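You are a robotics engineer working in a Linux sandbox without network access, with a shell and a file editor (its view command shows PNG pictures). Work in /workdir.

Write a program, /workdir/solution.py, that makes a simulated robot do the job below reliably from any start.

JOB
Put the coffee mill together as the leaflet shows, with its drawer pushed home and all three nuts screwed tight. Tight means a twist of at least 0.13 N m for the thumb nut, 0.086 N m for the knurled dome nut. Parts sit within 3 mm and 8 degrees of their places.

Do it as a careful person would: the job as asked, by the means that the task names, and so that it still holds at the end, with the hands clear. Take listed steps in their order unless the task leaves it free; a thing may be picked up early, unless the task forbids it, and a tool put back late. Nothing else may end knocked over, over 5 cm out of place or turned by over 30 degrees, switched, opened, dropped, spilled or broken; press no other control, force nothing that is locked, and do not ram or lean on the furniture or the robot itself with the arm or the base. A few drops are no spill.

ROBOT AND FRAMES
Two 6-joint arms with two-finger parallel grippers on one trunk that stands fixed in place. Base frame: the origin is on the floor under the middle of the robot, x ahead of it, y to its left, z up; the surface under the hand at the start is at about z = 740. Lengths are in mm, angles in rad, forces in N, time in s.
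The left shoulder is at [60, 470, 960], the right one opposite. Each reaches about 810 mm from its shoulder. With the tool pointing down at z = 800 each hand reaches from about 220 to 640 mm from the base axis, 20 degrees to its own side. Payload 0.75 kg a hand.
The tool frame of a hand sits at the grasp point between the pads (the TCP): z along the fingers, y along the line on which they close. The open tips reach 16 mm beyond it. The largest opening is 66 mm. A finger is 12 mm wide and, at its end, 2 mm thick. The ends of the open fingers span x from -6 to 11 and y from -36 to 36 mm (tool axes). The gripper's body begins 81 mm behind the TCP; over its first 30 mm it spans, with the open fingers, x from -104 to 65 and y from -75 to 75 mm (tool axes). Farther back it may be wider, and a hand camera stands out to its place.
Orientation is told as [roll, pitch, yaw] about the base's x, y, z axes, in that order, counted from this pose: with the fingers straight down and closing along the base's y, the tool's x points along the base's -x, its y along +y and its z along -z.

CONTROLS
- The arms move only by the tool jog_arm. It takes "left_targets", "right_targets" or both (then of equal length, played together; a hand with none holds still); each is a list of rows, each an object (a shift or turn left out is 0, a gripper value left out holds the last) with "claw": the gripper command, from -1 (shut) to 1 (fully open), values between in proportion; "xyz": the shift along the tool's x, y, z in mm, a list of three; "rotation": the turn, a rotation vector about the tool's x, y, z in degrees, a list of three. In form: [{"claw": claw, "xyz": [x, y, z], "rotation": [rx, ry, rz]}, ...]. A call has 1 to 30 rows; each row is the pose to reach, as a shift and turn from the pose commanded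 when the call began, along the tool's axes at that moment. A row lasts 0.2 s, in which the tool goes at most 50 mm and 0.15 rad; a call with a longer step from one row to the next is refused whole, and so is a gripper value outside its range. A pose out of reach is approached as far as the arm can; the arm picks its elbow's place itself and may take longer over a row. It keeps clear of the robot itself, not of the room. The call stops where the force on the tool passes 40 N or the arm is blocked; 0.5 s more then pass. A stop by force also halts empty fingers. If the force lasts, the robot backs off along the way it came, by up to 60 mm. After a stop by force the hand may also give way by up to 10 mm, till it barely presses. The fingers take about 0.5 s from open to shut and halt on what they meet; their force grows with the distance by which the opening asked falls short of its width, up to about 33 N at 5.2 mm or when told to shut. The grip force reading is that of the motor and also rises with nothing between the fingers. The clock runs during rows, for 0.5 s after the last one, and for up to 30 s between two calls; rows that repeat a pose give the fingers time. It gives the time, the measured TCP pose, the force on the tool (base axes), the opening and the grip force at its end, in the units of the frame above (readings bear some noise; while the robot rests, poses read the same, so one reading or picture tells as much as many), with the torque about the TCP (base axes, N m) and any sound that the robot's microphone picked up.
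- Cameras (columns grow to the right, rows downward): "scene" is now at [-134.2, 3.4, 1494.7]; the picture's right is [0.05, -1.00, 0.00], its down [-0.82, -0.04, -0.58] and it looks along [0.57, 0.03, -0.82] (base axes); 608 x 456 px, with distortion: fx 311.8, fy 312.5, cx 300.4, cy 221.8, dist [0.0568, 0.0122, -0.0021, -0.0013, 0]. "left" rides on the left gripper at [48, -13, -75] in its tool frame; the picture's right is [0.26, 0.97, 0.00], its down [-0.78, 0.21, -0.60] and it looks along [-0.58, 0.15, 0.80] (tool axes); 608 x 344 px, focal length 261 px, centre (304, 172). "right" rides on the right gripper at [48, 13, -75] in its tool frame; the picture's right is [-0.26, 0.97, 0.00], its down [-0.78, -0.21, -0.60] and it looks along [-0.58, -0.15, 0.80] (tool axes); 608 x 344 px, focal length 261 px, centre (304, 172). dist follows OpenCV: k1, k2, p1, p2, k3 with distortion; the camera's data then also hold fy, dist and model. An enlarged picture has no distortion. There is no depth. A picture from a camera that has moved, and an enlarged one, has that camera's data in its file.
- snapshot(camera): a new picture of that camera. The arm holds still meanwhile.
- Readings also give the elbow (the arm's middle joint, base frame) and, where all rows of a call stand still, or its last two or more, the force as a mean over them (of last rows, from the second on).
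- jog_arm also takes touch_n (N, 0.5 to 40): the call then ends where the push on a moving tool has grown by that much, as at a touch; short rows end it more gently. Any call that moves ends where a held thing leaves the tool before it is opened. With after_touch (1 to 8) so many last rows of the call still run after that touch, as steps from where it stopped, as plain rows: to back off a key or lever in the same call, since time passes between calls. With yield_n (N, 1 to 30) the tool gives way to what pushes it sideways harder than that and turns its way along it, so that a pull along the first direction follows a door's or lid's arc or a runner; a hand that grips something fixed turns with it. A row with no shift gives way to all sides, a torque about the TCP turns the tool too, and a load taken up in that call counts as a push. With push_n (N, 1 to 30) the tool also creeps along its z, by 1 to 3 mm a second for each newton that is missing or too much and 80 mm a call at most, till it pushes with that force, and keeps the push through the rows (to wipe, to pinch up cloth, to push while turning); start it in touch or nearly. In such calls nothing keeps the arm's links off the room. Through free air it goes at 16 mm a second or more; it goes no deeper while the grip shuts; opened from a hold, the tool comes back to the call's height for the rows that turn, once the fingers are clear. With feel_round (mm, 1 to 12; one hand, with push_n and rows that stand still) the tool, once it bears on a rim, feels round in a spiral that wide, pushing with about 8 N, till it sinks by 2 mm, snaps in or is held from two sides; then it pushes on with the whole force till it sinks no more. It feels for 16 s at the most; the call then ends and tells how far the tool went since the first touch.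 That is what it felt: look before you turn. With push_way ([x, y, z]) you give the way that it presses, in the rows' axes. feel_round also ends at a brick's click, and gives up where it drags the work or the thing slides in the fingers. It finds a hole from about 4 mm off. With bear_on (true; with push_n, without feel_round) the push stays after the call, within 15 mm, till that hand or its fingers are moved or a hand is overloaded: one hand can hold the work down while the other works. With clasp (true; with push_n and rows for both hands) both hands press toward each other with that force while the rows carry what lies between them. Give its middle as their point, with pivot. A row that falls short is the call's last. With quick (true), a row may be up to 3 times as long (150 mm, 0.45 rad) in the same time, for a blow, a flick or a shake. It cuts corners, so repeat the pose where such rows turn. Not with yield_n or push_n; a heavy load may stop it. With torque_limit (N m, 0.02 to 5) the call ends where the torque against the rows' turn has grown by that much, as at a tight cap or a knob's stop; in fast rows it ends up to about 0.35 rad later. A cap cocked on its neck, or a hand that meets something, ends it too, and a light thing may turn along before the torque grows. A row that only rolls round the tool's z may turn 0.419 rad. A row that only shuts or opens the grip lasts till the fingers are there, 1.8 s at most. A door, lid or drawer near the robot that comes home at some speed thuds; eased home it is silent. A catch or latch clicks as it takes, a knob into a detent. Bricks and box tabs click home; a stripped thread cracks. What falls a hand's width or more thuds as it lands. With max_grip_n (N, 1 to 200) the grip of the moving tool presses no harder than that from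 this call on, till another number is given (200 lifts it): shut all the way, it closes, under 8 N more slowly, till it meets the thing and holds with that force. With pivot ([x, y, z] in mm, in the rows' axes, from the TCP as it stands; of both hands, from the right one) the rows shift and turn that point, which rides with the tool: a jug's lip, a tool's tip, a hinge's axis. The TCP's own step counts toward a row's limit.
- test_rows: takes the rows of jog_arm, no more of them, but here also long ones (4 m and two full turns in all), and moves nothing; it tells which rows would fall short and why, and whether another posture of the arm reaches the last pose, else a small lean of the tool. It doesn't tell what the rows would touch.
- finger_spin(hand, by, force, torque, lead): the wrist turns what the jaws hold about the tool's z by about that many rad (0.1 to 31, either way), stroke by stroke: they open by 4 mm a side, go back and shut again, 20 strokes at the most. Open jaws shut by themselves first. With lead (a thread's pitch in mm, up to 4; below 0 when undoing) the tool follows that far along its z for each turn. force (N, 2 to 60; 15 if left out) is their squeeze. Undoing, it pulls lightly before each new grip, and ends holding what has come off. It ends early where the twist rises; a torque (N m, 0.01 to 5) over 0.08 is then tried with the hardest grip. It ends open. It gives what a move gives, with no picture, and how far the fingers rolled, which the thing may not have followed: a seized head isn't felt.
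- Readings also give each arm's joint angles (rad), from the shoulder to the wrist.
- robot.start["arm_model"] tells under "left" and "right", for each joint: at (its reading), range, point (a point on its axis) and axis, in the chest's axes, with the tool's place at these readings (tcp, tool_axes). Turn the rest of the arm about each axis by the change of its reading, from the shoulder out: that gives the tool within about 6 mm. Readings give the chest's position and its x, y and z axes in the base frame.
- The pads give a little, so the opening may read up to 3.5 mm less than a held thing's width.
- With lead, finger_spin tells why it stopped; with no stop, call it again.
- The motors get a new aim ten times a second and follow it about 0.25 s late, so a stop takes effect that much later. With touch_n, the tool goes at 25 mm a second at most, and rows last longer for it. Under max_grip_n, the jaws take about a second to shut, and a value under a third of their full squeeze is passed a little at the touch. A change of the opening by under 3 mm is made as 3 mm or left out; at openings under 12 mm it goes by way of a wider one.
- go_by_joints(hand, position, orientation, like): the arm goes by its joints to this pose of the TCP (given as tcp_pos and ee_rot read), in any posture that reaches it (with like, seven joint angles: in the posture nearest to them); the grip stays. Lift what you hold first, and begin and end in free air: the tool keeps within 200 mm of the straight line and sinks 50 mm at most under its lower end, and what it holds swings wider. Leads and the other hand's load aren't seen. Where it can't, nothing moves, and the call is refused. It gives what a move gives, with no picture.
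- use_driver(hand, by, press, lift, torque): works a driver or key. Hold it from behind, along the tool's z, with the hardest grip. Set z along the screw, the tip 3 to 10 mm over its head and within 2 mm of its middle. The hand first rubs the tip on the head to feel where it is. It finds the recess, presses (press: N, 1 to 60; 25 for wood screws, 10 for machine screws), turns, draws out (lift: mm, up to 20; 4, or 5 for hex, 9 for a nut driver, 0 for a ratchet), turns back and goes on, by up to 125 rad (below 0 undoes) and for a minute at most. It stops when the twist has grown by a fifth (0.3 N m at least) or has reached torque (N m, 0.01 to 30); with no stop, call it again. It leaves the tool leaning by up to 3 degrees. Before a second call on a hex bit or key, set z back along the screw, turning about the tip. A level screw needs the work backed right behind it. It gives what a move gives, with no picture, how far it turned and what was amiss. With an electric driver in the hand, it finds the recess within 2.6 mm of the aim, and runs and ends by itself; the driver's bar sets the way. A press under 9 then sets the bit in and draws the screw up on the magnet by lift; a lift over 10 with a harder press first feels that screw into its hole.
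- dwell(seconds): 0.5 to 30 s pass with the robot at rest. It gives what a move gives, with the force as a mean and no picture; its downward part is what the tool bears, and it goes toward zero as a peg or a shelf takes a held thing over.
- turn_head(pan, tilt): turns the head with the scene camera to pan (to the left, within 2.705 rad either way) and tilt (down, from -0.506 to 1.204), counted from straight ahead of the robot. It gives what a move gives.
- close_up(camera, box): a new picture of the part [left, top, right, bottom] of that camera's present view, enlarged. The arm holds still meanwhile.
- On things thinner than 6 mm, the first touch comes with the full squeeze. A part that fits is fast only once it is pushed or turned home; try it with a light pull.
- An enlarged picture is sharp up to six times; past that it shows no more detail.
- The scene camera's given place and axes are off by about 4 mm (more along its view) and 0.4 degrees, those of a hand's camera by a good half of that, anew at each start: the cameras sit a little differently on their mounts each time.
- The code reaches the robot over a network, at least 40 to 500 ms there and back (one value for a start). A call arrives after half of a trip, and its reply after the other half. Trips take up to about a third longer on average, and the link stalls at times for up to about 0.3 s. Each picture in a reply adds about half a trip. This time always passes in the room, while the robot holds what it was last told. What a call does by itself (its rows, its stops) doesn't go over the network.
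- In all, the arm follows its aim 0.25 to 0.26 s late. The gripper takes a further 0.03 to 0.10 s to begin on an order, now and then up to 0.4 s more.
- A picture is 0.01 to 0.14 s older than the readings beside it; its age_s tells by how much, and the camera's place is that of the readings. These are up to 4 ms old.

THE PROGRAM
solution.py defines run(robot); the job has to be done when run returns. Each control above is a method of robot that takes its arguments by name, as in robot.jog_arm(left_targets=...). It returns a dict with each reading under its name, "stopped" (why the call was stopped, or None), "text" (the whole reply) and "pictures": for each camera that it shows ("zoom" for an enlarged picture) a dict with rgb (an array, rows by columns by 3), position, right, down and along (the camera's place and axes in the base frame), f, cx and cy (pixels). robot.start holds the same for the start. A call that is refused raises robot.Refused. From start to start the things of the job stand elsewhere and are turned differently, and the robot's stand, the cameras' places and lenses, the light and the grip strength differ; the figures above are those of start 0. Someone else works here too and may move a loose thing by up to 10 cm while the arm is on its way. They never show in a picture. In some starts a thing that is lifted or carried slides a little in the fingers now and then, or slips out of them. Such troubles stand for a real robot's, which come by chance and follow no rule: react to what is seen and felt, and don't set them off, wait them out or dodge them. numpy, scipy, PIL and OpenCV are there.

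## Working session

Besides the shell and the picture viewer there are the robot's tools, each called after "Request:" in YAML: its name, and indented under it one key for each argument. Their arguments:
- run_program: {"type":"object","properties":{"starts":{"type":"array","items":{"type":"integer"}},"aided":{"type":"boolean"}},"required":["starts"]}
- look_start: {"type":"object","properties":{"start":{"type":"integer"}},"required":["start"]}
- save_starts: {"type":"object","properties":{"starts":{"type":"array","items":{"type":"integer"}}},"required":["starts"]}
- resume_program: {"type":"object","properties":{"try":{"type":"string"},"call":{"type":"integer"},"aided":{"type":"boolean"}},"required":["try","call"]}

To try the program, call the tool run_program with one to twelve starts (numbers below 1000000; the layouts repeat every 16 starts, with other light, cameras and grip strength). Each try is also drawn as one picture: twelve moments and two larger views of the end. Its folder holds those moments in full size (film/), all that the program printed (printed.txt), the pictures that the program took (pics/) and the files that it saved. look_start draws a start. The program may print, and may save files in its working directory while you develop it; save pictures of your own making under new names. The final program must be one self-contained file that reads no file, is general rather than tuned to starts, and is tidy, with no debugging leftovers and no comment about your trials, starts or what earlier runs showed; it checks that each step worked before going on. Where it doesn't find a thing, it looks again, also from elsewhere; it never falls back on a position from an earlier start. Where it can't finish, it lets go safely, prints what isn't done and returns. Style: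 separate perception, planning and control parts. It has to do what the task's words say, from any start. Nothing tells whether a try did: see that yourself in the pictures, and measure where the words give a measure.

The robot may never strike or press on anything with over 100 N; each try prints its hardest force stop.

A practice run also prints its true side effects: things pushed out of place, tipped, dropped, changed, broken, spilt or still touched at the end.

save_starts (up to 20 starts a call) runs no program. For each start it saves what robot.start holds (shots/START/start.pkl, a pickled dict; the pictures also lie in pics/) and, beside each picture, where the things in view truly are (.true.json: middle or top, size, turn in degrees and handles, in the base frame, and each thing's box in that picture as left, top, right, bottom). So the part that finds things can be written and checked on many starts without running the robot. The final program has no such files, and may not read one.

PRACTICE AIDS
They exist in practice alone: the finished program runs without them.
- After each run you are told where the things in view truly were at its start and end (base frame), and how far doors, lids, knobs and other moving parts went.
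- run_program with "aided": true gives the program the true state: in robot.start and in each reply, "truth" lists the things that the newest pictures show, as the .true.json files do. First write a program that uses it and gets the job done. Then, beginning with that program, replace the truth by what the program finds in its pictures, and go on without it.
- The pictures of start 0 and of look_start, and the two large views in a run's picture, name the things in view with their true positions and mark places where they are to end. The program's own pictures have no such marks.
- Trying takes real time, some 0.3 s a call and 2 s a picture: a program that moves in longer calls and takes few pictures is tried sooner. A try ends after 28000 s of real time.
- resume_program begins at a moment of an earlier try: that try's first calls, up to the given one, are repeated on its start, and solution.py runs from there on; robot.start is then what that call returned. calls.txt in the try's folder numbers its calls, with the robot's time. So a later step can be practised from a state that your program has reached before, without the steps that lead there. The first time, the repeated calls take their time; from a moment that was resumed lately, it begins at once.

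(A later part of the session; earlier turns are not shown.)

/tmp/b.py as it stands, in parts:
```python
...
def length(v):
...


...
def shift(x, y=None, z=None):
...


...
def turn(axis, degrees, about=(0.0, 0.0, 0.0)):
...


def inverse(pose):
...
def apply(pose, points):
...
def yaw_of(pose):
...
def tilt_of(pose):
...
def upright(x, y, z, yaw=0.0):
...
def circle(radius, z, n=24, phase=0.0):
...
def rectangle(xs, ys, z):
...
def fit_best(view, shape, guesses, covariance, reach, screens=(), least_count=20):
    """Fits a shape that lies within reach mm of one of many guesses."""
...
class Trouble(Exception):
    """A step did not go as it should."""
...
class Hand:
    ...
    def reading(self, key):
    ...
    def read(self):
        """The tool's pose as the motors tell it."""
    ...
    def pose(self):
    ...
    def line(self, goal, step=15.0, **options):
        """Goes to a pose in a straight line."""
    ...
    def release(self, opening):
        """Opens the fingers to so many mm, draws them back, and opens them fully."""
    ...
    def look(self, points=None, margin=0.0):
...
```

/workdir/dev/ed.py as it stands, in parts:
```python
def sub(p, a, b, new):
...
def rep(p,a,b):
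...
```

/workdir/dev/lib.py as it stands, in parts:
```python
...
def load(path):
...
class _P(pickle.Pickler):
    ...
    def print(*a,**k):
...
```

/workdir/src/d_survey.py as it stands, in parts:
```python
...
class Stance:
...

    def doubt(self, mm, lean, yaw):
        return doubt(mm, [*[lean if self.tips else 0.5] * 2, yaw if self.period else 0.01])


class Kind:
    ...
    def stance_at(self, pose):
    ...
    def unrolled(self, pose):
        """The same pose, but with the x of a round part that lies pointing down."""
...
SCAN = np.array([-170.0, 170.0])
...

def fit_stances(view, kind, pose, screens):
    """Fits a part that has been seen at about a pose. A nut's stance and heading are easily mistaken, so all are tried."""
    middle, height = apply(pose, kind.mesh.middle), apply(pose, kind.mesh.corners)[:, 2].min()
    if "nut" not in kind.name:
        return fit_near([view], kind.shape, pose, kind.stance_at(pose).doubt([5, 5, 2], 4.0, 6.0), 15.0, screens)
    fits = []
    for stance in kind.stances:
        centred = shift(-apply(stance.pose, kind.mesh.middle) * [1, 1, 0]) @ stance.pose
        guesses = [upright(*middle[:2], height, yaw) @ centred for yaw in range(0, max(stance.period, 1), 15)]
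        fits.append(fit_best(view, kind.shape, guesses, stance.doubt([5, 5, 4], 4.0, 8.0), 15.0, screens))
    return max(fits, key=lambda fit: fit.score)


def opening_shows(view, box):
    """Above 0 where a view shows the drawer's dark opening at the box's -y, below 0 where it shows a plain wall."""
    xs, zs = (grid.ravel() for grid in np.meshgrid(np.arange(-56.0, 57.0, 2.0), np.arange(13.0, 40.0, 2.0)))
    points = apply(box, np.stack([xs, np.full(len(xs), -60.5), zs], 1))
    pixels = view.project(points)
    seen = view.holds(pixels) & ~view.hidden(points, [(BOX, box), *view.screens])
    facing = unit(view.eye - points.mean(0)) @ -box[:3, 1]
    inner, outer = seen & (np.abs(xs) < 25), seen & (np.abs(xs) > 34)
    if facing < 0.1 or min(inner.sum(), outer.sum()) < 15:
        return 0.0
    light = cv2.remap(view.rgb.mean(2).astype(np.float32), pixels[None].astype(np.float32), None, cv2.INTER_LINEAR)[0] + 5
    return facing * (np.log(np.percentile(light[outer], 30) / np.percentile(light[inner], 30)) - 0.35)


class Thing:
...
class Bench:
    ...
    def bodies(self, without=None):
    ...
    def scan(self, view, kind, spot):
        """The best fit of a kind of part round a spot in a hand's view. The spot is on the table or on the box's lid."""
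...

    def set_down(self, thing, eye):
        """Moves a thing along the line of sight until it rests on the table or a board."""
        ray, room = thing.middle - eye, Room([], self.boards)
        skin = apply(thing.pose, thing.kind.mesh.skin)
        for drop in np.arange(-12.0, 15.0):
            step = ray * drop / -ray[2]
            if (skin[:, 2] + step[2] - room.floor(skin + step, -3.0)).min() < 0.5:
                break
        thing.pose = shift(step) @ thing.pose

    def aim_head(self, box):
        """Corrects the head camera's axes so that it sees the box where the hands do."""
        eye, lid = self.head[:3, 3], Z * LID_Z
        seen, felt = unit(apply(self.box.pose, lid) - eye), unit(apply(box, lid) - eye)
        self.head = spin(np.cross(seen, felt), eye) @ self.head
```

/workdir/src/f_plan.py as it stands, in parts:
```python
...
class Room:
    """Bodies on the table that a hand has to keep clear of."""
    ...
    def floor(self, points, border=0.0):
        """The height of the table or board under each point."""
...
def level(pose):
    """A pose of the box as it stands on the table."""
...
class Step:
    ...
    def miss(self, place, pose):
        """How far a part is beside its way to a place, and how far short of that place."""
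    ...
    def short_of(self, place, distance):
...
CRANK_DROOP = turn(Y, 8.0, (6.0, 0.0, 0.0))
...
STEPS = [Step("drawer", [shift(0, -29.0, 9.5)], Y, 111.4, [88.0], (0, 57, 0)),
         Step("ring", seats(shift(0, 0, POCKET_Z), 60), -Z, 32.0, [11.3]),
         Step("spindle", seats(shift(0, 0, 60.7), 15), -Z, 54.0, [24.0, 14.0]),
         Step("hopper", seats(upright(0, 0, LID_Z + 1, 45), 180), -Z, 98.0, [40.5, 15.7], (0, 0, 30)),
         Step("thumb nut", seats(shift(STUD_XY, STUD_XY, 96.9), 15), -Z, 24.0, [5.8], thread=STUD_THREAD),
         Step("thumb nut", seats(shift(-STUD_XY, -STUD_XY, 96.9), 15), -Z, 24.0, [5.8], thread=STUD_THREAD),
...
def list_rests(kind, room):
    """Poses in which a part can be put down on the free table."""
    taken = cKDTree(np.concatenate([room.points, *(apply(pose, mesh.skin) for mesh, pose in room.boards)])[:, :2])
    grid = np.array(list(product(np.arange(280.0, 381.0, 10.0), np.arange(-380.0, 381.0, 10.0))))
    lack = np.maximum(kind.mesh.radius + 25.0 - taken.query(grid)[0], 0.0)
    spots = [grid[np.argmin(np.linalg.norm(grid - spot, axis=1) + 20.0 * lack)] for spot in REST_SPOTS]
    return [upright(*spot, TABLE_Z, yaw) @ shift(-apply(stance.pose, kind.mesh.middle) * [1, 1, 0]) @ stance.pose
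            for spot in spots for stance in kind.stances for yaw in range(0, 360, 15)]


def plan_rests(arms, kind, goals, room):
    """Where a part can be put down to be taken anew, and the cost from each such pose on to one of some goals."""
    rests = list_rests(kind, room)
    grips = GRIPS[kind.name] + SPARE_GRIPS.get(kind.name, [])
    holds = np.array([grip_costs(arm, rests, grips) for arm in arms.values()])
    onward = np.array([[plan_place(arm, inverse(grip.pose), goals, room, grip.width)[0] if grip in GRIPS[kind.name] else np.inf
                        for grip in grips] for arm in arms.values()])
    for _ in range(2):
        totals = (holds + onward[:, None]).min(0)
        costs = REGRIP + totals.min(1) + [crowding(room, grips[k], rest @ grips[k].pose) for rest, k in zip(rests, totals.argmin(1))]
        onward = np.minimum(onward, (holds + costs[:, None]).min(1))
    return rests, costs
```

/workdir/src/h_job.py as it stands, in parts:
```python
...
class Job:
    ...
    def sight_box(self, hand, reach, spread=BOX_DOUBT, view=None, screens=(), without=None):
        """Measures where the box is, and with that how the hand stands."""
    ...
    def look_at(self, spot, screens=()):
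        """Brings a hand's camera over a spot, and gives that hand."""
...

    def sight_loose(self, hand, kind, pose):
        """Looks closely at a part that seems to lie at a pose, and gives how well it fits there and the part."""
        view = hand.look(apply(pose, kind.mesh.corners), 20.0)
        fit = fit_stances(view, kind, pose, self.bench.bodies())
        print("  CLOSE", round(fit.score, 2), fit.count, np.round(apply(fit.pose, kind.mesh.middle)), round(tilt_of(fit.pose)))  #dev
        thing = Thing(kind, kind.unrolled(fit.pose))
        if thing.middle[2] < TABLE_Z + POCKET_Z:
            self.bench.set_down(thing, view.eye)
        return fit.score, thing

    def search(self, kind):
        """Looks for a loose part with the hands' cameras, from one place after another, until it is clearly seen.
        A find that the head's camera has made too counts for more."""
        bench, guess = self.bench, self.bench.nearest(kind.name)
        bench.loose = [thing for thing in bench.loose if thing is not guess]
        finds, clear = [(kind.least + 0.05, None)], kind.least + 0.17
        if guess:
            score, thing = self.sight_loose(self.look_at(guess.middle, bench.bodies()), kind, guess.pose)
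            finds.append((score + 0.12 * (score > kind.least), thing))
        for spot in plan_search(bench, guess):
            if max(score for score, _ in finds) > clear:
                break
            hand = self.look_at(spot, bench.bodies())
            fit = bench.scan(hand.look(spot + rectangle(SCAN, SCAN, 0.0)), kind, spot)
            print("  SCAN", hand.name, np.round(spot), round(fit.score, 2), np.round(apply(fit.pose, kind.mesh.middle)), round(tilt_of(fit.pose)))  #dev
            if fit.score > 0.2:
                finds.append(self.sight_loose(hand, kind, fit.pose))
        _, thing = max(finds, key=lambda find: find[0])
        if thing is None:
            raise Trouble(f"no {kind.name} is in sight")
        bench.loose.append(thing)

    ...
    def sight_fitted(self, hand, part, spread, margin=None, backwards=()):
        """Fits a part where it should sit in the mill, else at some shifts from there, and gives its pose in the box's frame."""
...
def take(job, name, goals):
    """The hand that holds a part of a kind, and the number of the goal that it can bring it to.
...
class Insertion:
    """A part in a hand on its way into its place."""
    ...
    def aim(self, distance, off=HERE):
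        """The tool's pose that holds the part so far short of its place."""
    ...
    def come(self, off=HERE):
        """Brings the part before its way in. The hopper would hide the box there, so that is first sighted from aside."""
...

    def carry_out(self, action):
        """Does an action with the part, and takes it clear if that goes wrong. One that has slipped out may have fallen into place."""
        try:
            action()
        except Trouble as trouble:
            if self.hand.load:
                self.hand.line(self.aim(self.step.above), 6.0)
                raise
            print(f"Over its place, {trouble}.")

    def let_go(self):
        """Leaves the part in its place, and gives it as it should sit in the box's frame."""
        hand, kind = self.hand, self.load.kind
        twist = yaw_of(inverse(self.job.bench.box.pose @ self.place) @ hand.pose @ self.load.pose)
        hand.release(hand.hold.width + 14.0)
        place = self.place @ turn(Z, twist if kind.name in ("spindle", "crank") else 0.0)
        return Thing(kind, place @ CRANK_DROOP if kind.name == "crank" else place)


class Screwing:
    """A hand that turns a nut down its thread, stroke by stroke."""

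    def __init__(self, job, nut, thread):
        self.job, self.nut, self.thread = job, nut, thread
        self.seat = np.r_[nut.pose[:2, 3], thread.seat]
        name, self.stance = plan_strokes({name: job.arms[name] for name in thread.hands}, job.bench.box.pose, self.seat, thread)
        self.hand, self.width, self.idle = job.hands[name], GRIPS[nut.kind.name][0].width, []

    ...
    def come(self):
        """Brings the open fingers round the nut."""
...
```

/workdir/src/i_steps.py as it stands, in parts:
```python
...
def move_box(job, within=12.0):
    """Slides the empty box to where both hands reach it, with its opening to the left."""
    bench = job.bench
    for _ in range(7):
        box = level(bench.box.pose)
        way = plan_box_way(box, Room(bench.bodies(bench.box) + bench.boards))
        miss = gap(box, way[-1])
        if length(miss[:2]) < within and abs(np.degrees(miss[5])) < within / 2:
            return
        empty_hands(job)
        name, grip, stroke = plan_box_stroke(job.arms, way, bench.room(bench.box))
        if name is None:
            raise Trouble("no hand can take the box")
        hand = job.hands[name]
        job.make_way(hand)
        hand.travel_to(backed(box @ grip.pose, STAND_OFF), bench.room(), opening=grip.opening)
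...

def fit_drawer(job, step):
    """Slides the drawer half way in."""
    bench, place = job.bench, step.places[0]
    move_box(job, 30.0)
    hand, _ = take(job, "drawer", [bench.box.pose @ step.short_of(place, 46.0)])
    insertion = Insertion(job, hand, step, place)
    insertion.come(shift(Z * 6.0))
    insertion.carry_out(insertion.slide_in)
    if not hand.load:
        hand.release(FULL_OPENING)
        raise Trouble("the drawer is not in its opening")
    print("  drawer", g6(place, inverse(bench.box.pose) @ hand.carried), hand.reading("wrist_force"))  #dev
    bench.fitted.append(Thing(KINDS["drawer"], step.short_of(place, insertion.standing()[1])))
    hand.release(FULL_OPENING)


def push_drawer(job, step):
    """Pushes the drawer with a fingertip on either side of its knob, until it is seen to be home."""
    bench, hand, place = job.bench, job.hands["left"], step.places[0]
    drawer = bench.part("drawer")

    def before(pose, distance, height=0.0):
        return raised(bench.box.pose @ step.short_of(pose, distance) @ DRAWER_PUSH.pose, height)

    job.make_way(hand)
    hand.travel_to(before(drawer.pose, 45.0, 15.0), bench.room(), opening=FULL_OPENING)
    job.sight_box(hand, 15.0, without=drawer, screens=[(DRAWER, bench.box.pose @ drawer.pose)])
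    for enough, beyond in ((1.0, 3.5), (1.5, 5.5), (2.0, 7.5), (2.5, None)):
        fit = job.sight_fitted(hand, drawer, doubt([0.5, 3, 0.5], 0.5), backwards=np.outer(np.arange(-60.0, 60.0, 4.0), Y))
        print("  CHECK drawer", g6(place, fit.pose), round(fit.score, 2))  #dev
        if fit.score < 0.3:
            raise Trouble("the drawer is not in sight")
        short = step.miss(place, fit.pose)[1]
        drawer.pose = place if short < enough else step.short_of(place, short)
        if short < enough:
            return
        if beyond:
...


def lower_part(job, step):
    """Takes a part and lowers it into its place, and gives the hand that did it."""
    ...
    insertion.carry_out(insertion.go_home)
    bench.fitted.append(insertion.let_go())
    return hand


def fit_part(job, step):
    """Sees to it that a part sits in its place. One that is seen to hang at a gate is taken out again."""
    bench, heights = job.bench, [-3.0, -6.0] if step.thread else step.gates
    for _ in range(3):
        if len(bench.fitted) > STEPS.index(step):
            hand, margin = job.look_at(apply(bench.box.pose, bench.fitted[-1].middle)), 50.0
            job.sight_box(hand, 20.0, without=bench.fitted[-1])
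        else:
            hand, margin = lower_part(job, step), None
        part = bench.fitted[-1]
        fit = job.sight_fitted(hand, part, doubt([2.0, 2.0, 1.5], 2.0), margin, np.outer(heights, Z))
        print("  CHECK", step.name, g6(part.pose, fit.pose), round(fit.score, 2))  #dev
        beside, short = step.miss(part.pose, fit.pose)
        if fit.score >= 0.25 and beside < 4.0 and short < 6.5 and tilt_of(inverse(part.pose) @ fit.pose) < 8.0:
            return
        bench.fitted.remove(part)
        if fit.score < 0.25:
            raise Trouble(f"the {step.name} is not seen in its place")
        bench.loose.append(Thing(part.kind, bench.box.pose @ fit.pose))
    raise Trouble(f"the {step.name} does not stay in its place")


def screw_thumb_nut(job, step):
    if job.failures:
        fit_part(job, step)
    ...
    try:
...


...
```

```bash
cd /workdir; grep -h "PROBE" runs/041_start*/log.txt | python3 -c "
import sys,re,collections,numpy as np
D=collections.defaultdict(list)
for l in sys.stdin:
    m=re.match(r'PROBE ([a-z ]+) \[(.*)\] ([\d.]+)',l); D[m[1]].append([*map(float,m[2].split()),float(m[3])])
np.set_printoptions(precision=2,suppress=True,linewidth=200)
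for k,v in sorted(D.items()): v=np.array(v); print(k,len(v),np.sort(v[:,6]), np.abs(v[:,:3]).max(0))
"; sed -n 1,50p runs/041_start14/log.txt | cut -c1-150; grep -H -A3 "DROP over" runs/041_start*/log.txt | grep "DROP\|CHECK" | cut -c6-120;  grep -H "CHECK" runs/041_start18/log.txt | cut -c6-120
```

```text
absent crank 10 [0.1  0.11 0.12 0.13 0.15 0.16 0.16 0.16 0.17 0.19] [3.3  3.92 1.82]
absent dome nut 10 [0.31 0.33 0.35 0.35 0.36 0.36 0.36 0.36 0.36 0.37] [5.75 3.99 7.23]
absent hopper 10 [0.1  0.1  0.1  0.1  0.11 0.11 0.11 0.11 0.11 0.12] [5.68 3.07 1.8 ]
absent ring 12 [0.47 0.48 0.49 0.49 0.51 0.51 0.52 0.52 0.52 0.52 0.53 0.54] [3.94 4.74 1.32]
absent spindle 12 [0.09 0.1  0.1  0.1  0.1  0.11 0.11 0.11 0.11 0.12 0.12 0.13] [5.62 5.23 1.06]
absent thumb nut 20 [0.15 0.16 0.18 0.18 0.18 0.2  0.2  0.23 0.23 0.23 0.23 0.23 0.24 0.24 0.24 0.25 0.25 0.26 0.26 0.26] [3.33 3.77 1.26]
present crank 10 [0.55 0.58 0.58 0.59 0.63 0.64 0.64 0.65 0.69 0.7 ] [0.85 2.57 4.57]
present dome nut 10 [0.43 0.64 0.7  0.71 0.72 0.74 0.76 0.77 0.79 0.8 ] [0.78 2.89 1.63]
present hopper 10 [0.63 0.63 0.65 0.7  0.71 0.72 0.73 0.73 0.73 0.73] [1.05 0.55 0.6 ]
present ring 12 [0.52 0.55 0.56 0.61 0.62 0.63 0.69 0.69 0.69 0.71 0.74 0.75] [1.05 0.7  2.15]
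present spindle 10 [0.47 0.5  0.53 0.54 0.58 0.58 0.58 0.59 0.62 0.62] [0.75 0.58 0.23]
present thumb nut 20 [0.56 0.56 0.58 0.58 0.61 0.63 0.64 0.65 0.67 0.67 0.67 0.68 0.68 0.7  0.7  0.71 0.72 0.72 0.73 0.73] [1.05 1.17 0.98]
  [1] other 0.71 n480 [ 1.5  0.9 -3.7 -0.3  0.1  0.3]
  [2] other 0.78 n496 [-1.3  1.3  4.3 -0.1  0.2 -0.2]
  [3] box 0.58 n448 [-0.5  8.4 -3.2  1.2 -0.3  2.8]
  [4] box 0.66 n382 [-11.   15.    6.9   3.9   1.5  -2.5]
  [5] box 0.71 n423 [ 3.1 -0.4  1.2 -0.2  0.3 -0.1]
DONE find the parts t=30
== SAVED t00 call 18
  [6] box 0.79 n265 [-7.2 -1.  -0.5  0.1  0.1  0.1]
  [7] box 0.79 n273 [ 0.1  0.2  0.2  0.1  0.  -0.2]
  [8] box 0.84 n282 [ 0.5  0.8  0.6  0.1  0.1 -0.7]
  [9] box 0.83 n279 [-0.5  0.8  0.2 -0.  -0.   0.1]
  [10] box 0.82 n292 [ 0.3 -0.4 -0.2 -0.1  0.   0. ]
  [11] box 0.84 n299 [-0.3  0.5  0.  -0.  -0.   0. ]
  [12] box 0.83 n282 [ 0.2  0.  -0.   0.  -0.   0. ]
  [13] box 0.81 n289 [ 0.  -0.4  0.2 -0.  -0.   0. ]
  [14] box 0.84 n296 [-0.6  0.5 -0.  -0.  -0.  -0.1]
  [15] box 0.84 n284 [-0.1 -0.3 -0.2 -0.   0.   0. ]
  [16] box 0.81 n289 [ 0.1  0.1 -0.   0.   0.   0.1]
  [17] box 0.83 n299 [-0.3  0.2  0.2  0.  -0.  -0.1]
  [18] box 0.83 n284 [ 0.   0.3 -0.2  0.   0.   0.1]
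  [19] box 0.81 n290 [ 0.2 -0.2  0.1 -0.  -0.  -0.1]
  [20] box 0.84 n298 [-0.2  0.1  0.   0.   0.  -0.1]
  [21] box 0.83 n283 [-0.2 -0.3 -0.4 -0.   0.   0.2]
  [22] box 0.82 n288 [ 0.2  0.2  0.3 -0.  -0.  -0.1]
  [23] box 0.83 n298 [ 0.3 -0.1  0.3 -0.  -0.1 -0.1]
  [24] box 0.83 n283 [-0.4  0.6 -0.3  0.   0.   0.1]
  [25] box 0.82 n290 [-0.2 -0.6 -0.4 -0.   0.1  0.1]
  [26] box 0.83 n299 [ 0.3  0.2  0.2  0.  -0.1 -0.2]
Could not bring the box within reach: the box does not come to its place.
  TROUBLE call 105 box [294, -71, 791] y-179.0 t0; drawer [493, 314, 769] y-112.0 t13; burr [623, 293, 762] y159.0 t0; spindle [620, 186, 804] y-82.0 
== SAVED trouble105 call 105
  [27] box 0.67 n397 [ 6.3  0.8 -1.5  0.2 -0.   0.2]
DONE bring the box within reach t=136
== SAVED t01 call 112
PICK drawer left 20 1.9
  [28] drawer 0.59 n476 [-1.1 -0.1  2.1  0.3 -0.   0. ]
  [29] drawer 0.57 n542 [ 0.2 -0.2 -0.2 -0.   0.   0.1]
  opening 55.1 [ 1.3  -0.93  0.4  -0.07  0.04 -0.15] 22.7
  [30] drawer 0.55 n540 [-0.   0.1 -0.1  0.  -0.1 -0.1]
  held [ 0.02  0.03  0.59 -0.07  0.02  0.39] 55.1
  [31] drawer 0.53 n455 [-0.1  0.3  0.4  0.2 -0.   0.2]
  [32] box 0.57 n269 [-2.3 -1.5 -0.4 -0.1 -0.1 -0. ]
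  feed 105.0 [  1.5 105.3] [-3.6  8.2  2.2]
  feed 100.0 [  1.5 100.2] [-4.3  8.1  1.5]
  [33] drawer 0.51 n458 [ 0.1 -0.  -0.  -0.  -0.2 -0. ]
  [34] box 0.50 n277 [-0.2  0.7 -0.1 -0.1  0.1  0.3]
  feed 96.5 [ 1.  96.5] [-4.9  7.9  3.1]
  feed 93.5 [ 0.3 94.6] [-4.4  7.4  2.7]
  feed 91.5 [ 0.7 90.3] [-4.2  8.8  1.7]
  feed 88.5 [ 0.2 88.7] [-4.3  8.8  2.3]
041_start12/log.txt:DROP over place thumb nut 5.8
041_start12/log.txt:DROP over place crank 11.4
041_start13/log.txt:DROP over place ring 11.3
041_start14/log.txt:DROP over place hopper 40.5
041_start14/log.txt:DROP over place thumb nut 5.8
041_start14/log.txt:DROP over place dome nut 5.4
041_start16/log.txt:DROP over place ring 11.3
041_start16/log.txt:DROP over place hopper 15.7
041_start16/log.txt:DROP over place thumb nut 5.8
041_start17/log.txt:DROP over place ring 11.3
041_start18/log.txt:DROP over place thumb nut 5.8
041_start18/log.txt:DROP over place crank 22.2
041_start18/log.txt:DROP over place dome nut 5.4
041_start19/log.txt:DROP over place thumb nut 5.8
041_start25/log.txt:DROP over place ring 11.3
041_start25/log.txt:DROP over place hopper 40.5
041_start25/log.txt:DROP over place crank 22.2
041_start25/log.txt:DROP over place dome nut 5.4
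041_start27/log.txt:DROP over place hopper 40.5
041_start27/log.txt:DROP over place thumb nut 5.8
041_start4/log.txt:DROP over place thumb nut 5.8
041_start4/log.txt:DROP over place crank 22.2
041_start4/log.txt:DROP over place dome nut 5.4
041_start5/log.txt:DROP over place ring 11.3
041_start5/log.txt:DROP over place hopper 40.5
041_start5/log.txt:DROP over place crank 22.2
041_start18/log.txt:  CHECK drawer [  0.4  -53.59  -0.57   1.21   0.11  -0.08] 0.52
041_start18/log.txt:  CHECK drawer [ 0.1   0.16  0.28 -0.2   0.08 -0.01] 0.48
041_start18/log.txt:  CHECK ring [ 0.56 -0.1   0.51  0.09  0.19  0.32] 0.61
041_start18/log.txt:  CHECK spindle [-0.81  0.74  0.1   0.28  0.34 -0.17] 0.53
041_start18/log.txt:  CHECK hopper [ 0.54  0.22 -0.26  0.1   0.04  0.32] 0.64
041_start18/log.txt:  CHECK thumb nut [-0.8   0.06  0.1  -0.11  0.   -0.04] 0.46
041_start18/log.txt:  CHECK thumb nut [-0.63  0.1  -0.28 -0.06  0.27 -0.04] 0.59
041_start18/log.txt:  CHECK crank [-0.85  0.24  0.73 -2.55 -0.1   0.01] 0.5
041_start18/log.txt:  CHECK dome nut [ 0.35 -2.99  1.36  0.89  0.96 -0.17] 0.53
```

```bash
cd /workdir && for s in 15 16 19 12 14; do echo == $s; sed -n '/DROP spindle/,/DONE put in the spindle/p' runs/041_start$s/log.txt | grep -v "feed\|box 0\|SAVED" | sed -E 's/TROUBLE call ([0-9]+) .*(spindle [^;]*);.*/TROUBLE \1 \2/' | cut -c1-110 | head -24; done
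```

```text
== 15
DROP spindle [614. 116. 773.]
Could not put in the spindle: the spindle has slipped out of the fingers.
  TROUBLE 153 spindle [617, 105, 808] y-96.0 t17
  [52] spindle 0.17 n174 [-2.8 -5.   1.1  0.3  0.   4.7]
  CLOSE 0.17 174 [619. 103. 805.] 0
  SCAN left [622. 108. 745.] 0.2 [627.  99. 799.] 0
  [53] spindle 0.17 n168 [-1.   1.   0.8  0.4 -0.1  0.5]
  CLOSE 0.17 168 [626.  99. 799.] 1
  SCAN right [409. -94. 745.] 0.1 [ 485. -223.  799.] 0
  SCAN right [ 540. -290.  745.] 0.16 [ 587. -269.  799.] 0
  SCAN left [540.   0. 745.] 0.0 [ 0.  0. 54.] 0
  SCAN left [540. 290. 745.] 0.09 [421. 251. 799.] 0
  SCAN right [ 320. -290.  745.] 0.0 [ 0.  0. 54.] 0
  SCAN left [320.   0. 745.] 0.29 [332.  -4. 753.] 116
  [54] spindle 0.23 n151 [-0.5 -0.5 -0.4  0.3  1.7 -0.1]
  CLOSE 0.23 151 [330.  -5. 751.] 118
  SCAN left [320. 290. 745.] 0.0 [ 0.  0. 54.] 0
  SCAN right [301. -75. 826.] 0.12 [206. -71. 880.] 0
Could not put in the spindle: no spindle is in sight.
  TROUBLE 188 spindle [617, 105, 808] y-96.0 t17
  [56] spindle 0.17 n179 [  4.2 -13.7   2.7   0.5  -0.1   3. ]
  CLOSE 0.17 179 [626.  94. 806.] 0
  SCAN left [621. 108. 745.] 0.18 [627.  98. 799.] 0
  SCAN right [409. -94. 745.] 0.08 [ 463. -217.  799.] 0
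== 16
DROP spindle [611. 276. 780.]
Could not put in the spindle: the spindle has slipped out of the fingers.
  TROUBLE 130 spindle [604, 271, 818] y-93.0 t0
  [47] spindle 0.38 n192 [-13.6  -9.2   3.7   0.3   0.1  -3.5]
  CLOSE 0.38 192 [622. 275. 808.] 0
  SCAN left [636. 285. 745.] 0.36 [624. 274. 799.] 0
  [48] spindle 0.30 n192 [-2.1  0.7  3.1 -0.2  0.2  5.1]
  CLOSE 0.3 192 [622. 274. 802.] 0
  SCAN right [416. -98. 745.] 0.27 [ 461. -110.  755.] 103
  [49] spindle 0.23 n158 [-2.5 -4.5  0.2  2.3 -1.9 -1.6]
  CLOSE 0.23 158 [ 460. -114.  757.] 100
  SCAN right [ 540. -290.  745.] 0.27 [ 453. -162.  799.] 0
  [50] spindle 0.31 n56 [ 8.9 20.4  2.3  0.1 -0.   1.6]
  CLOSE 0.31 56 [ 462. -142.  801.] 0
  SCAN right [540.   0. 745.] 0.6 [702.  78. 754.] 109
  [51] spindle 0.15 n222 [-4.4  7.7 -0.1 -0.9 -0.5 -0.3]
  CLOSE 0.15 222 [698.  86. 754.] 110
  SCAN left [540. 290. 745.] 0.5 [634. 274. 799.] 0
  [52] spindle 0.30 n168 [-3.1  0.8  2.2 -0.1 -0.   1.1]
  CLOSE 0.3 168 [631. 274. 801.] 0
  SCAN right [ 320. -290.  745.] 0.0 [ 0.  0. 54.] 0
  SCAN left [320.   0. 745.] 0.21 [194.  10. 753.] 110
  [53] spindle 0.17 n152 [ 0.3 -3.6  0.3  1.6 -1.5  0.3]
  CLOSE 0.17 152 [195.   7. 754.] 109
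== 19
DROP spindle [626. 221. 780.]
Could not put in the spindle: the spindle has slipped out of the fingers.
  TROUBLE 152 spindle [722, 260, 749] y-66.0 t97
  SCAN right [417. -98. 745.] 0.11 [ 459. -172.  799.] 0
  SCAN right [ 540. -290.  745.] 0.18 [ 610. -206.  799.] 0
  SCAN right [540.   0. 745.] 0.0 [ 0.  0. 54.] 0
  SCAN left [540. 290. 745.] 0.4 [679. 251. 799.] 0
  [52] spindle 0.14 n178 [ -2.6 -10.1  -0.   -0.1   0.    0.6]
  CLOSE 0.14 178 [677. 241. 799.] 0
  SCAN right [ 320. -290.  745.] 0.0 [ 0.  0. 54.] 0
  SCAN left [320.   0. 745.] 0.13 [187.   5. 752.] 95
  SCAN left [320. 290. 745.] 0.0 [ 0.  0. 54.] 0
  SCAN right [309. -79. 826.] 0.0 [ 0.  0. 54.] 0
Could not put in the spindle: no spindle is in sight.
  TROUBLE 181 spindle [722, 260, 749] y-66.0 t97
  [54] spindle 0.51 n190 [10.3  7.5 -0.8 -2.1 -2.8 -0.4]
  CLOSE 0.51 190 [718. 258. 756.] 99
PICK spindle left 36 21.8
  [55] spindle 0.62 n162 [ 5.3 -1.9 -5.4 -2.4 -2.9  1.3]
  [56] spindle 0.61 n184 [ 0.1 -1.4 -1.2 -1.4 -0.4  0.1]
  opening 8.8 [ 0.22 -0.46  0.66  0.25 -0.17  0.28] 30.7
  [57] spindle 0.58 n129 [ 0.4 -1.  -0.9 -3.1 -2.3  1.7]
  held [-1.15  0.41  1.38 -3.12  1.52 -2.4 ] 8.8
PUT spindle [330. 187. 755.] 90 97 14.374011355562226
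== 12
DROP spindle [633.  83. 780.]
Could not put in the spindle: the spindle has slipped out of the fingers.
  TROUBLE 176 spindle [632, 85, 818] y-90.0 t0
  [55] spindle 0.36 n180 [-2.5 -7.3  3.  -0.2  0.2 -2.9]
  CLOSE 0.36 180 [645.  78. 807.] 1
  SCAN right [648.  85. 745.] 0.32 [670. 124. 799.] 0
  [56] spindle 0.28 n153 [-1.6  1.2 -0.2  0.2  0.2 -1.6]
  CLOSE 0.28 153 [669. 125. 798.] 0
  SCAN right [405. -95. 745.] 0.0 [ 0.  0. 54.] 0
  SCAN right [ 540. -290.  745.] 0.17 [ 598. -382.  799.] 0
  SCAN left [540.   0. 745.] 0.36 [657.  80. 799.] 0
  [57] spindle 0.29 n137 [-2.8  1.   0.8 -0.3  0.2  3. ]
  CLOSE 0.29 137 [655.  81. 800.] 0
  SCAN left [540. 290. 745.] 0.0 [ 0.  0. 54.] 0
  SCAN right [ 320. -290.  745.] 0.0 [ 0.  0. 54.] 0
  SCAN left [320.   0. 745.] 0.13 [293.  15. 799.] 0
  SCAN left [320. 290. 745.] 0.17 [184. 267. 799.] 0
  SCAN right [297. -76. 826.] 0.08 [ 222. -133.  880.] 0
PICK spindle left 35 7.9
  [58] spindle 0.33 n172 [-6.8  1.8  5.9 -0.6 -0.  -2.2]
  [59] spindle 0.31 n208 [-0.8 -1.   0.6  0.2  0.2 -1.9]
Could not put in the spindle: the spindle is not where it was.
  TROUBLE 216 spindle [632, 85, 818] y-90.0 t0
  [61] spindle 0.44 n181 [-7.6 -3.1  3.8  0.4  0.1  5.5]
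== 14
DROP spindle [630. 183. 773.]
Could not put in the spindle: the spindle has slipped out of the fingers.
  TROUBLE 214 spindle [629, 184, 818] y-82.0 t0
  [68] spindle 0.36 n189 [-6.2 -5.1  4.5  0.2  0.2 -2. ]
  CLOSE 0.36 189 [640. 180. 808.] 0
  SCAN left [646. 185. 745.] 0.32 [649. 176. 799.] 0
  [69] spindle 0.32 n172 [-1.  -0.4  2.1 -0.8  0.5 -0.9]
  CLOSE 0.32 172 [648. 176. 801.] 1
  SCAN right [407. -93. 745.] 0.0 [ 0.  0. 54.] 0
  SCAN right [ 540. -290.  745.] 0.2 [ 551. -201.  799.] 0
  [70] spindle 0.12 n125 [ 5.9  9.2  1.1 -0.4 -0.4  0.1]
  CLOSE 0.12 125 [ 557. -191.  800.] 0
  SCAN left [540.   0. 745.] 0.21 [499. -73. 799.] 0
  [71] spindle 0.09 n139 [  7.4 -21.1   3.2  -0.1   0.2  -1.6]
  CLOSE 0.09 139 [507. -94. 802.] 0
  SCAN left [540. 290. 745.] 0.49 [656. 170. 799.] 0
  [72] spindle 0.32 n176 [ 2.5 -1.3  1.1  0.4 -0.1  2.1]
  CLOSE 0.32 176 [658. 169. 800.] 0
  SCAN right [ 320. -290.  745.] 0.0 [ 0.  0. 54.] 0
  SCAN left [320.   0. 745.] 0.18 [169.   0. 751.] 95
  SCAN left [320. 290. 745.] 0.0 [ 0.  0. 54.] 0
  SCAN right [298. -75. 826.] 0.13 [ 214. -132.  880.] 0
PICK spindle left 30 2.8
  [73] spindle 0.31 n147 [ 1.3 -4.  -0.8 -0.9  0.2 -0.5]
```

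```bash
cd /workdir && python3 - <<'E'
exec(open('dev/ed.py').read())
sub('src/d_survey.py','def fit_stances','def opening_shows','''def list_guesses(kind, pose, eye):
    """The poses that a part may truly have which was seen from afar at a pose.
    A nut's stance and heading are easily mistaken; another part may stand on something, or lean."""
    middle, height = apply(pose, kind.mesh.middle), apply(pose, kind.mesh.corners)[:, 2].min()
    if "nut" in kind.name:
        return [upright(*middle[:2], height, yaw) @ stance.centred(kind.mesh)
                for stance in kind.stances for yaw in range(0, max(stance.period, 1), 15)]
    leans, towards = [HERE, *(turn(way, 14.0, middle) for way in circle(1, 0, 8))], (eye - middle) / (eye - middle)[2]
    return [shift(towards * rise) @ lean @ pose for rise in (0.0, 9.0, 18.0) for lean in leans]


def fit_guesses(view, kind, guesses, screens):
    """The best fit near any of some guesses, with each stance given its chance."""
    groups = [[guess for guess in guesses if kind.stance_at(guess) is stance] for stance in kind.stances]
    fits = [fit_best(view, kind.shape, group, doubt([5, 5, 4], [4, 4, 8]), 15.0, screens) for group in groups if group]
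    return max(fits, key=lambda fit: fit.score)


''')
rep('src/d_survey.py','''    def doubt(self, mm, lean, yaw):''','''    def centred(self, mesh):
        """The pose with the part's middle over the origin."""
        return shift(-apply(self.pose, mesh.middle) * [1, 1, 0]) @ self.pose

    def doubt(self, mm, lean, yaw):''')
sub('src/f_plan.py','    return [upright(*spot, TABLE_Z, yaw) @ shift(-apply','def plan_rests','''    return [upright(*spot, TABLE_Z, yaw) @ stance.centred(kind.mesh) for spot in spots for stance in kind.stances for yaw in range(0, 360, 15)]


''')
sub('src/d_survey.py','    def set_down','    def aim_head','''    def set_down(self, thing, eye):
        """Moves a thing along the line of sight until it rests on the table or a board, unless it is far above them."""
        ray, room = thing.middle - eye, Room([], self.boards)
        skin = apply(thing.pose, thing.kind.mesh.skin)
        for drop in np.arange(-12.0, 10.0):
            step = ray * drop / -ray[2]
            if (skin[:, 2] + step[2] - room.floor(skin + step, -3.0)).min() < 0.5:
                thing.pose = shift(step) @ thing.pose
                return

''')
sub('src/h_job.py','    def sight_loose','    def search','''    def sight_loose(self, hand, kind, pose, eye):
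        """Looks closely at a part that seems, from an eye, to lie at a pose. Gives how well it fits, and the part."""
        guesses = list_guesses(kind, pose, eye)
        view = hand.look([apply(guess, kind.mesh.corners) for guess in guesses], 18.0)
        fit = fit_guesses(view, kind, guesses, self.bench.bodies())
        thing = Thing(kind, kind.unrolled(fit.pose))
        self.bench.set_down(thing, view.eye)
        print("  CLOSE", round(fit.score, 2), fit.count, np.round(apply(fit.pose, kind.mesh.middle)), np.round(thing.middle), round(tilt_of(fit.pose)))  #dev
        return fit.score, thing

''')
rep('src/h_job.py','kind, guess.pose)','kind, guess.pose, bench.plan.eye)')
rep('src/h_job.py','''            fit = bench.scan(hand.look(spot + rectangle(SCAN, SCAN, 0.0)), kind, spot)
''','''            view = hand.look(spot + rectangle(SCAN, SCAN, 0.0))
            fit = bench.scan(view, kind, spot)
''')
rep('src/h_job.py','self.sight_loose(hand, kind, fit.pose))','self.sight_loose(hand, kind, fit.pose, view.eye))')
rep('src/h_job.py','guess.pose, bench.plan.eye)','guess.pose, bench.head[:3, 3])')
sub('src/h_job.py','    def carry_out(self, action):','    def let_go','''    def carry_out(self, action):
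        """Does an action with the part, and takes the hand clear if that goes wrong. A part that slips out may fall into its place."""
        try:
            action()
        except Trouble:
            if self.hand.load:
                self.hand.line(self.aim(self.step.above), 6.0)
            else:
                self.let_go()
            raise

''')
sub('src/h_job.py','    def let_go','class Screwing','''    def let_go(self):
        """Opens the hand and draws it back. From now on the part counts as fitted."""
        hand, kind = self.hand, self.load.kind
        held = inverse(self.job.bench.box.pose) @ hand.pose @ self.load.pose
        place = self.place @ turn(Z, yaw_of(inverse(self.place) @ held) if kind.name in ("spindle", "crank") else 0.0)
        if kind.name == "drawer":
            place = self.step.short_of(place, self.step.miss(place, held)[1])
        self.job.bench.fitted.append(Thing(kind, place @ CRANK_DROOP if kind.name == "crank" else place))
        hand.release(hand.hold.width + 14.0)


''')
sub('src/i_steps.py','def fit_drawer','def push_drawer','''def fit_drawer(job, step):
    """Slides the drawer half way in. One that has slipped out on that way is looked for anew."""
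    bench, place = job.bench, step.places[0]
    bench.fitted.clear()
    move_box(job, 30.0)
    hand, _ = take(job, "drawer", [bench.box.pose @ step.short_of(place, 46.0)])
    insertion = Insertion(job, hand, step, place)
    insertion.come(shift(Z * 6.0))
    insertion.carry_out(insertion.slide_in)
    print("  drawer", g6(place, inverse(bench.box.pose) @ hand.carried), hand.reading("wrist_force"))  #dev
    insertion.let_go()


''')
rep('src/i_steps.py','    bench.fitted.append(insertion.let_go())\n','    insertion.let_go()\n')
sub('src/i_steps.py','def fit_part','def screw_thumb_nut','''def fit_part(job, step):
    """Sees to it that a part sits in its place. One that is seen to hang on its way there is taken out again."""
    bench = job.bench
    heights, play = ([-3.0, -6.0], 2.5) if step.thread else (step.gates, 4.0)
    for _ in range(3):
        if len(bench.fitted) > STEPS.index(step):
            hand, margin, least = job.look_at(apply(bench.box.pose, bench.fitted[-1].middle)), 50.0, 0.4
            job.sight_box(hand, 20.0, without=bench.fitted[-1])
        else:
            hand, margin, least = lower_part(job, step), None, 0.25
        part = bench.fitted[-1]
        fit = job.sight_fitted(hand, part, doubt([2.0, 2.0, 1.5], 2.0), margin, np.outer(heights, Z))
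        print("  CHECK", step.name, g6(part.pose, fit.pose), round(fit.score, 2))  #dev
        beside, short = step.miss(part.pose, fit.pose)
        if fit.score >= least and beside < play and short < 6.5 and tilt_of(inverse(part.pose) @ fit.pose) < 8.0:
            return
        bench.fitted.remove(part)
        if fit.score < least:
            raise Trouble(f"the {step.name} is not seen in its place")
        bench.loose.append(Thing(part.kind, bench.box.pose @ fit.pose))
    raise Trouble(f"the {step.name} does not stay in its place")


''')
rep('src/i_steps.py','''    for _ in range(7):
        box = level(bench.box.pose)''','''    for leeway in np.linspace(within, 30.0, 6):
        box = level(bench.box.pose)''')
rep('src/i_steps.py','if length(miss[:2]) < within and abs(np.degrees(miss[5])) < within / 2:','if length(miss[:2]) < leeway and abs(np.degrees(miss[5])) < leeway / 2:')
E
sed -n '/^def move_box/,/^def push_drawer/p' src/i_steps.py
```

```text
def move_box(job, within=12.0):
    """Slides the empty box to where both hands reach it, with its opening to the left."""
    bench = job.bench
    for leeway in np.linspace(within, 30.0, 6):
        box = level(bench.box.pose)
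        way = plan_box_way(box, Room(bench.bodies(bench.box) + bench.boards))
        miss = gap(box, way[-1])
        if length(miss[:2]) < leeway and abs(np.degrees(miss[5])) < leeway / 2:
            return
        empty_hands(job)
        name, grip, stroke = plan_box_stroke(job.arms, way, bench.room(bench.box))
        if name is None:
            raise Trouble("no hand can take the box")
        hand = job.hands[name]
        job.make_way(hand)
        hand.travel_to(backed(box @ grip.pose, STAND_OFF), bench.room(), opening=grip.opening)
        job.sight_box(hand, 20.0)
        hand.line(backed(bench.box.pose @ grip.pose, 20.0))
        job.sight_box(hand, 6.0)
        hand.settle(backed(bench.box.pose @ grip.pose, 18.0), 1.0)
        hand.line(bench.box.pose @ grip.pose, 6.0)
        hand.settle(bench.box.pose @ grip.pose, 1.5)
        hand.grip(0.0)
        held = inverse(level(bench.box.pose)) @ hand.pose
        path = [hand.joints_for(pose @ held) for pose in stroke[1:]]
        for part in np.array_split(path, 1 + len(path) // 20):
            if hand.play(part)["stopped"]:
                break
        bench.box.pose = level(hand.pose @ inverse(held))
        hand.grip(grip.opening)
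        hand.line(backed(hand.pose, 45.0))
        job.sight_box(hand, 15.0)
    raise Trouble("the box does not come to its place")


def fit_drawer(job, step):
    """Slides the drawer half way in. One that has slipped out on that way is looked for anew."""
    bench, place = job.bench, step.places[0]
    bench.fitted.clear()
    move_box(job, 30.0)
    hand, _ = take(job, "drawer", [bench.box.pose @ step.short_of(place, 46.0)])
    insertion = Insertion(job, hand, step, place)
    insertion.come(shift(Z * 6.0))
    insertion.carry_out(insertion.slide_in)
    print("  drawer", g6(place, inverse(bench.box.pose) @ hand.carried), hand.reading("wrist_force"))  #dev
    insertion.let_go()


def push_drawer(job, step):
```

```bash
cd /workdir && ls && wc -l src/*.py && python3 build.py /tmp/b.py && python3 -m py_compile /tmp/b.py && echo OK && cat build.py && cat dev/drops2.py
```

```text
build.py
dev
mont.py
pics
runs
shots
solution.py
src
src_035
src_037
src_038
start0
   207 src/a_geometry.py
   112 src/b_shapes.py
   241 src/c_fit.py
    52 src/d_cameras.py
   331 src/d_survey.py
    53 src/e_kin.py
   393 src/f_plan.py
   249 src/g_hand.py
   434 src/h_job.py
   197 src/i_steps.py
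    50 src/j_run.py
  2319 total
OK
"""python3 build.py [OUT]: joins src/*.py into one file without the #dev lines."""
import glob, sys
text = "\n".join(open(f).read() for f in sorted(glob.glob("/workdir/src/*.py")))
text = "".join(line for line in text.splitlines(True) if not line.rstrip().endswith("#dev"))
compile(text, "solution", "exec")
open(sys.argv[1] if len(sys.argv) > 1 else "/workdir/solution.py", "w").write(text)
exec(open('/workdir/dev/lib.py').read()); exec(open('/workdir/dev/x.py').read()); quiet()
_pick=pick; SEEN=set(); RNG=[None]
def pick(job,hand,thing,grip):
    _pick(job,hand,thing,grip)
    if thing.kind.name!='spindle' or 'spindle' in SEEN: return
    SEEN.add('spindle'); rng=RNG[0]
    hand.line(shift(rng.normal(0,5),rng.normal(0,5),rng.uniform(0,10))@hand.pose)
    print('DROP spindle',np.round(hand.carried[:3,3]))
    hand.grip(40); hand.line(backed(hand.pose,70)); hand.grip(0.0); hand.line(raised(hand.pose,5))
_enter=Insertion.enter
def enter(self,gate):
    if self.step.name not in SEEN and self.step.name!='spindle' and RNG[0].random()<0.35:
        SEEN.add(self.step.name); self.line_up(gate,HERE); print('DROP over place',self.step.name,gate)
        self.hand.grip(self.hand.opening+10); self.hand.load=None; raise Trouble('it has slipped')
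    _enter(self,gate)
Insertion.enter=enter
_fit_part=fit_part
def probe(job,step,part,tag):
    bench=job.bench
    hand=job.look_at(apply(bench.box.pose,part.middle)); job.sight_box(hand,20.0,without=part)
    fit=job.sight_fitted(hand,part,doubt([2.0,2.0,1.5],2.0),50.0,np.outer([-3.0,-6.0] if step.thread else step.gates,Z))
    print('PROBE',tag,step.name,g6(part.pose,fit.pose),round(fit.score,2))
def fit_part(job,step):
    if not job.failures: probe(job,step,Thing(KINDS[step.name],plan_places(step,job.bench)[0]),'absent')
    _fit_part(job,step)
    probe(job,step,job.bench.fitted[-1],'present')
TASKS=[(n,fit_part if a is _fit_part else a,s) for n,a,s in TASKS]
def run(robot):
    RNG[0]=np.random.default_rng(int(abs(robot.start['left_tcp_pos'][0]*1000+robot.start['right_tcp_pos'][1]*77+robot.start['pictures']['scene']['rgb'].sum())))
    job=Job(robot)
    undone=work(job,[t for t in TASKS if not t[0].startswith(('tighten','turn the','see that'))])
    print("Not done: "+", ".join(undone) if undone else "The coffee mill is laid together")
```

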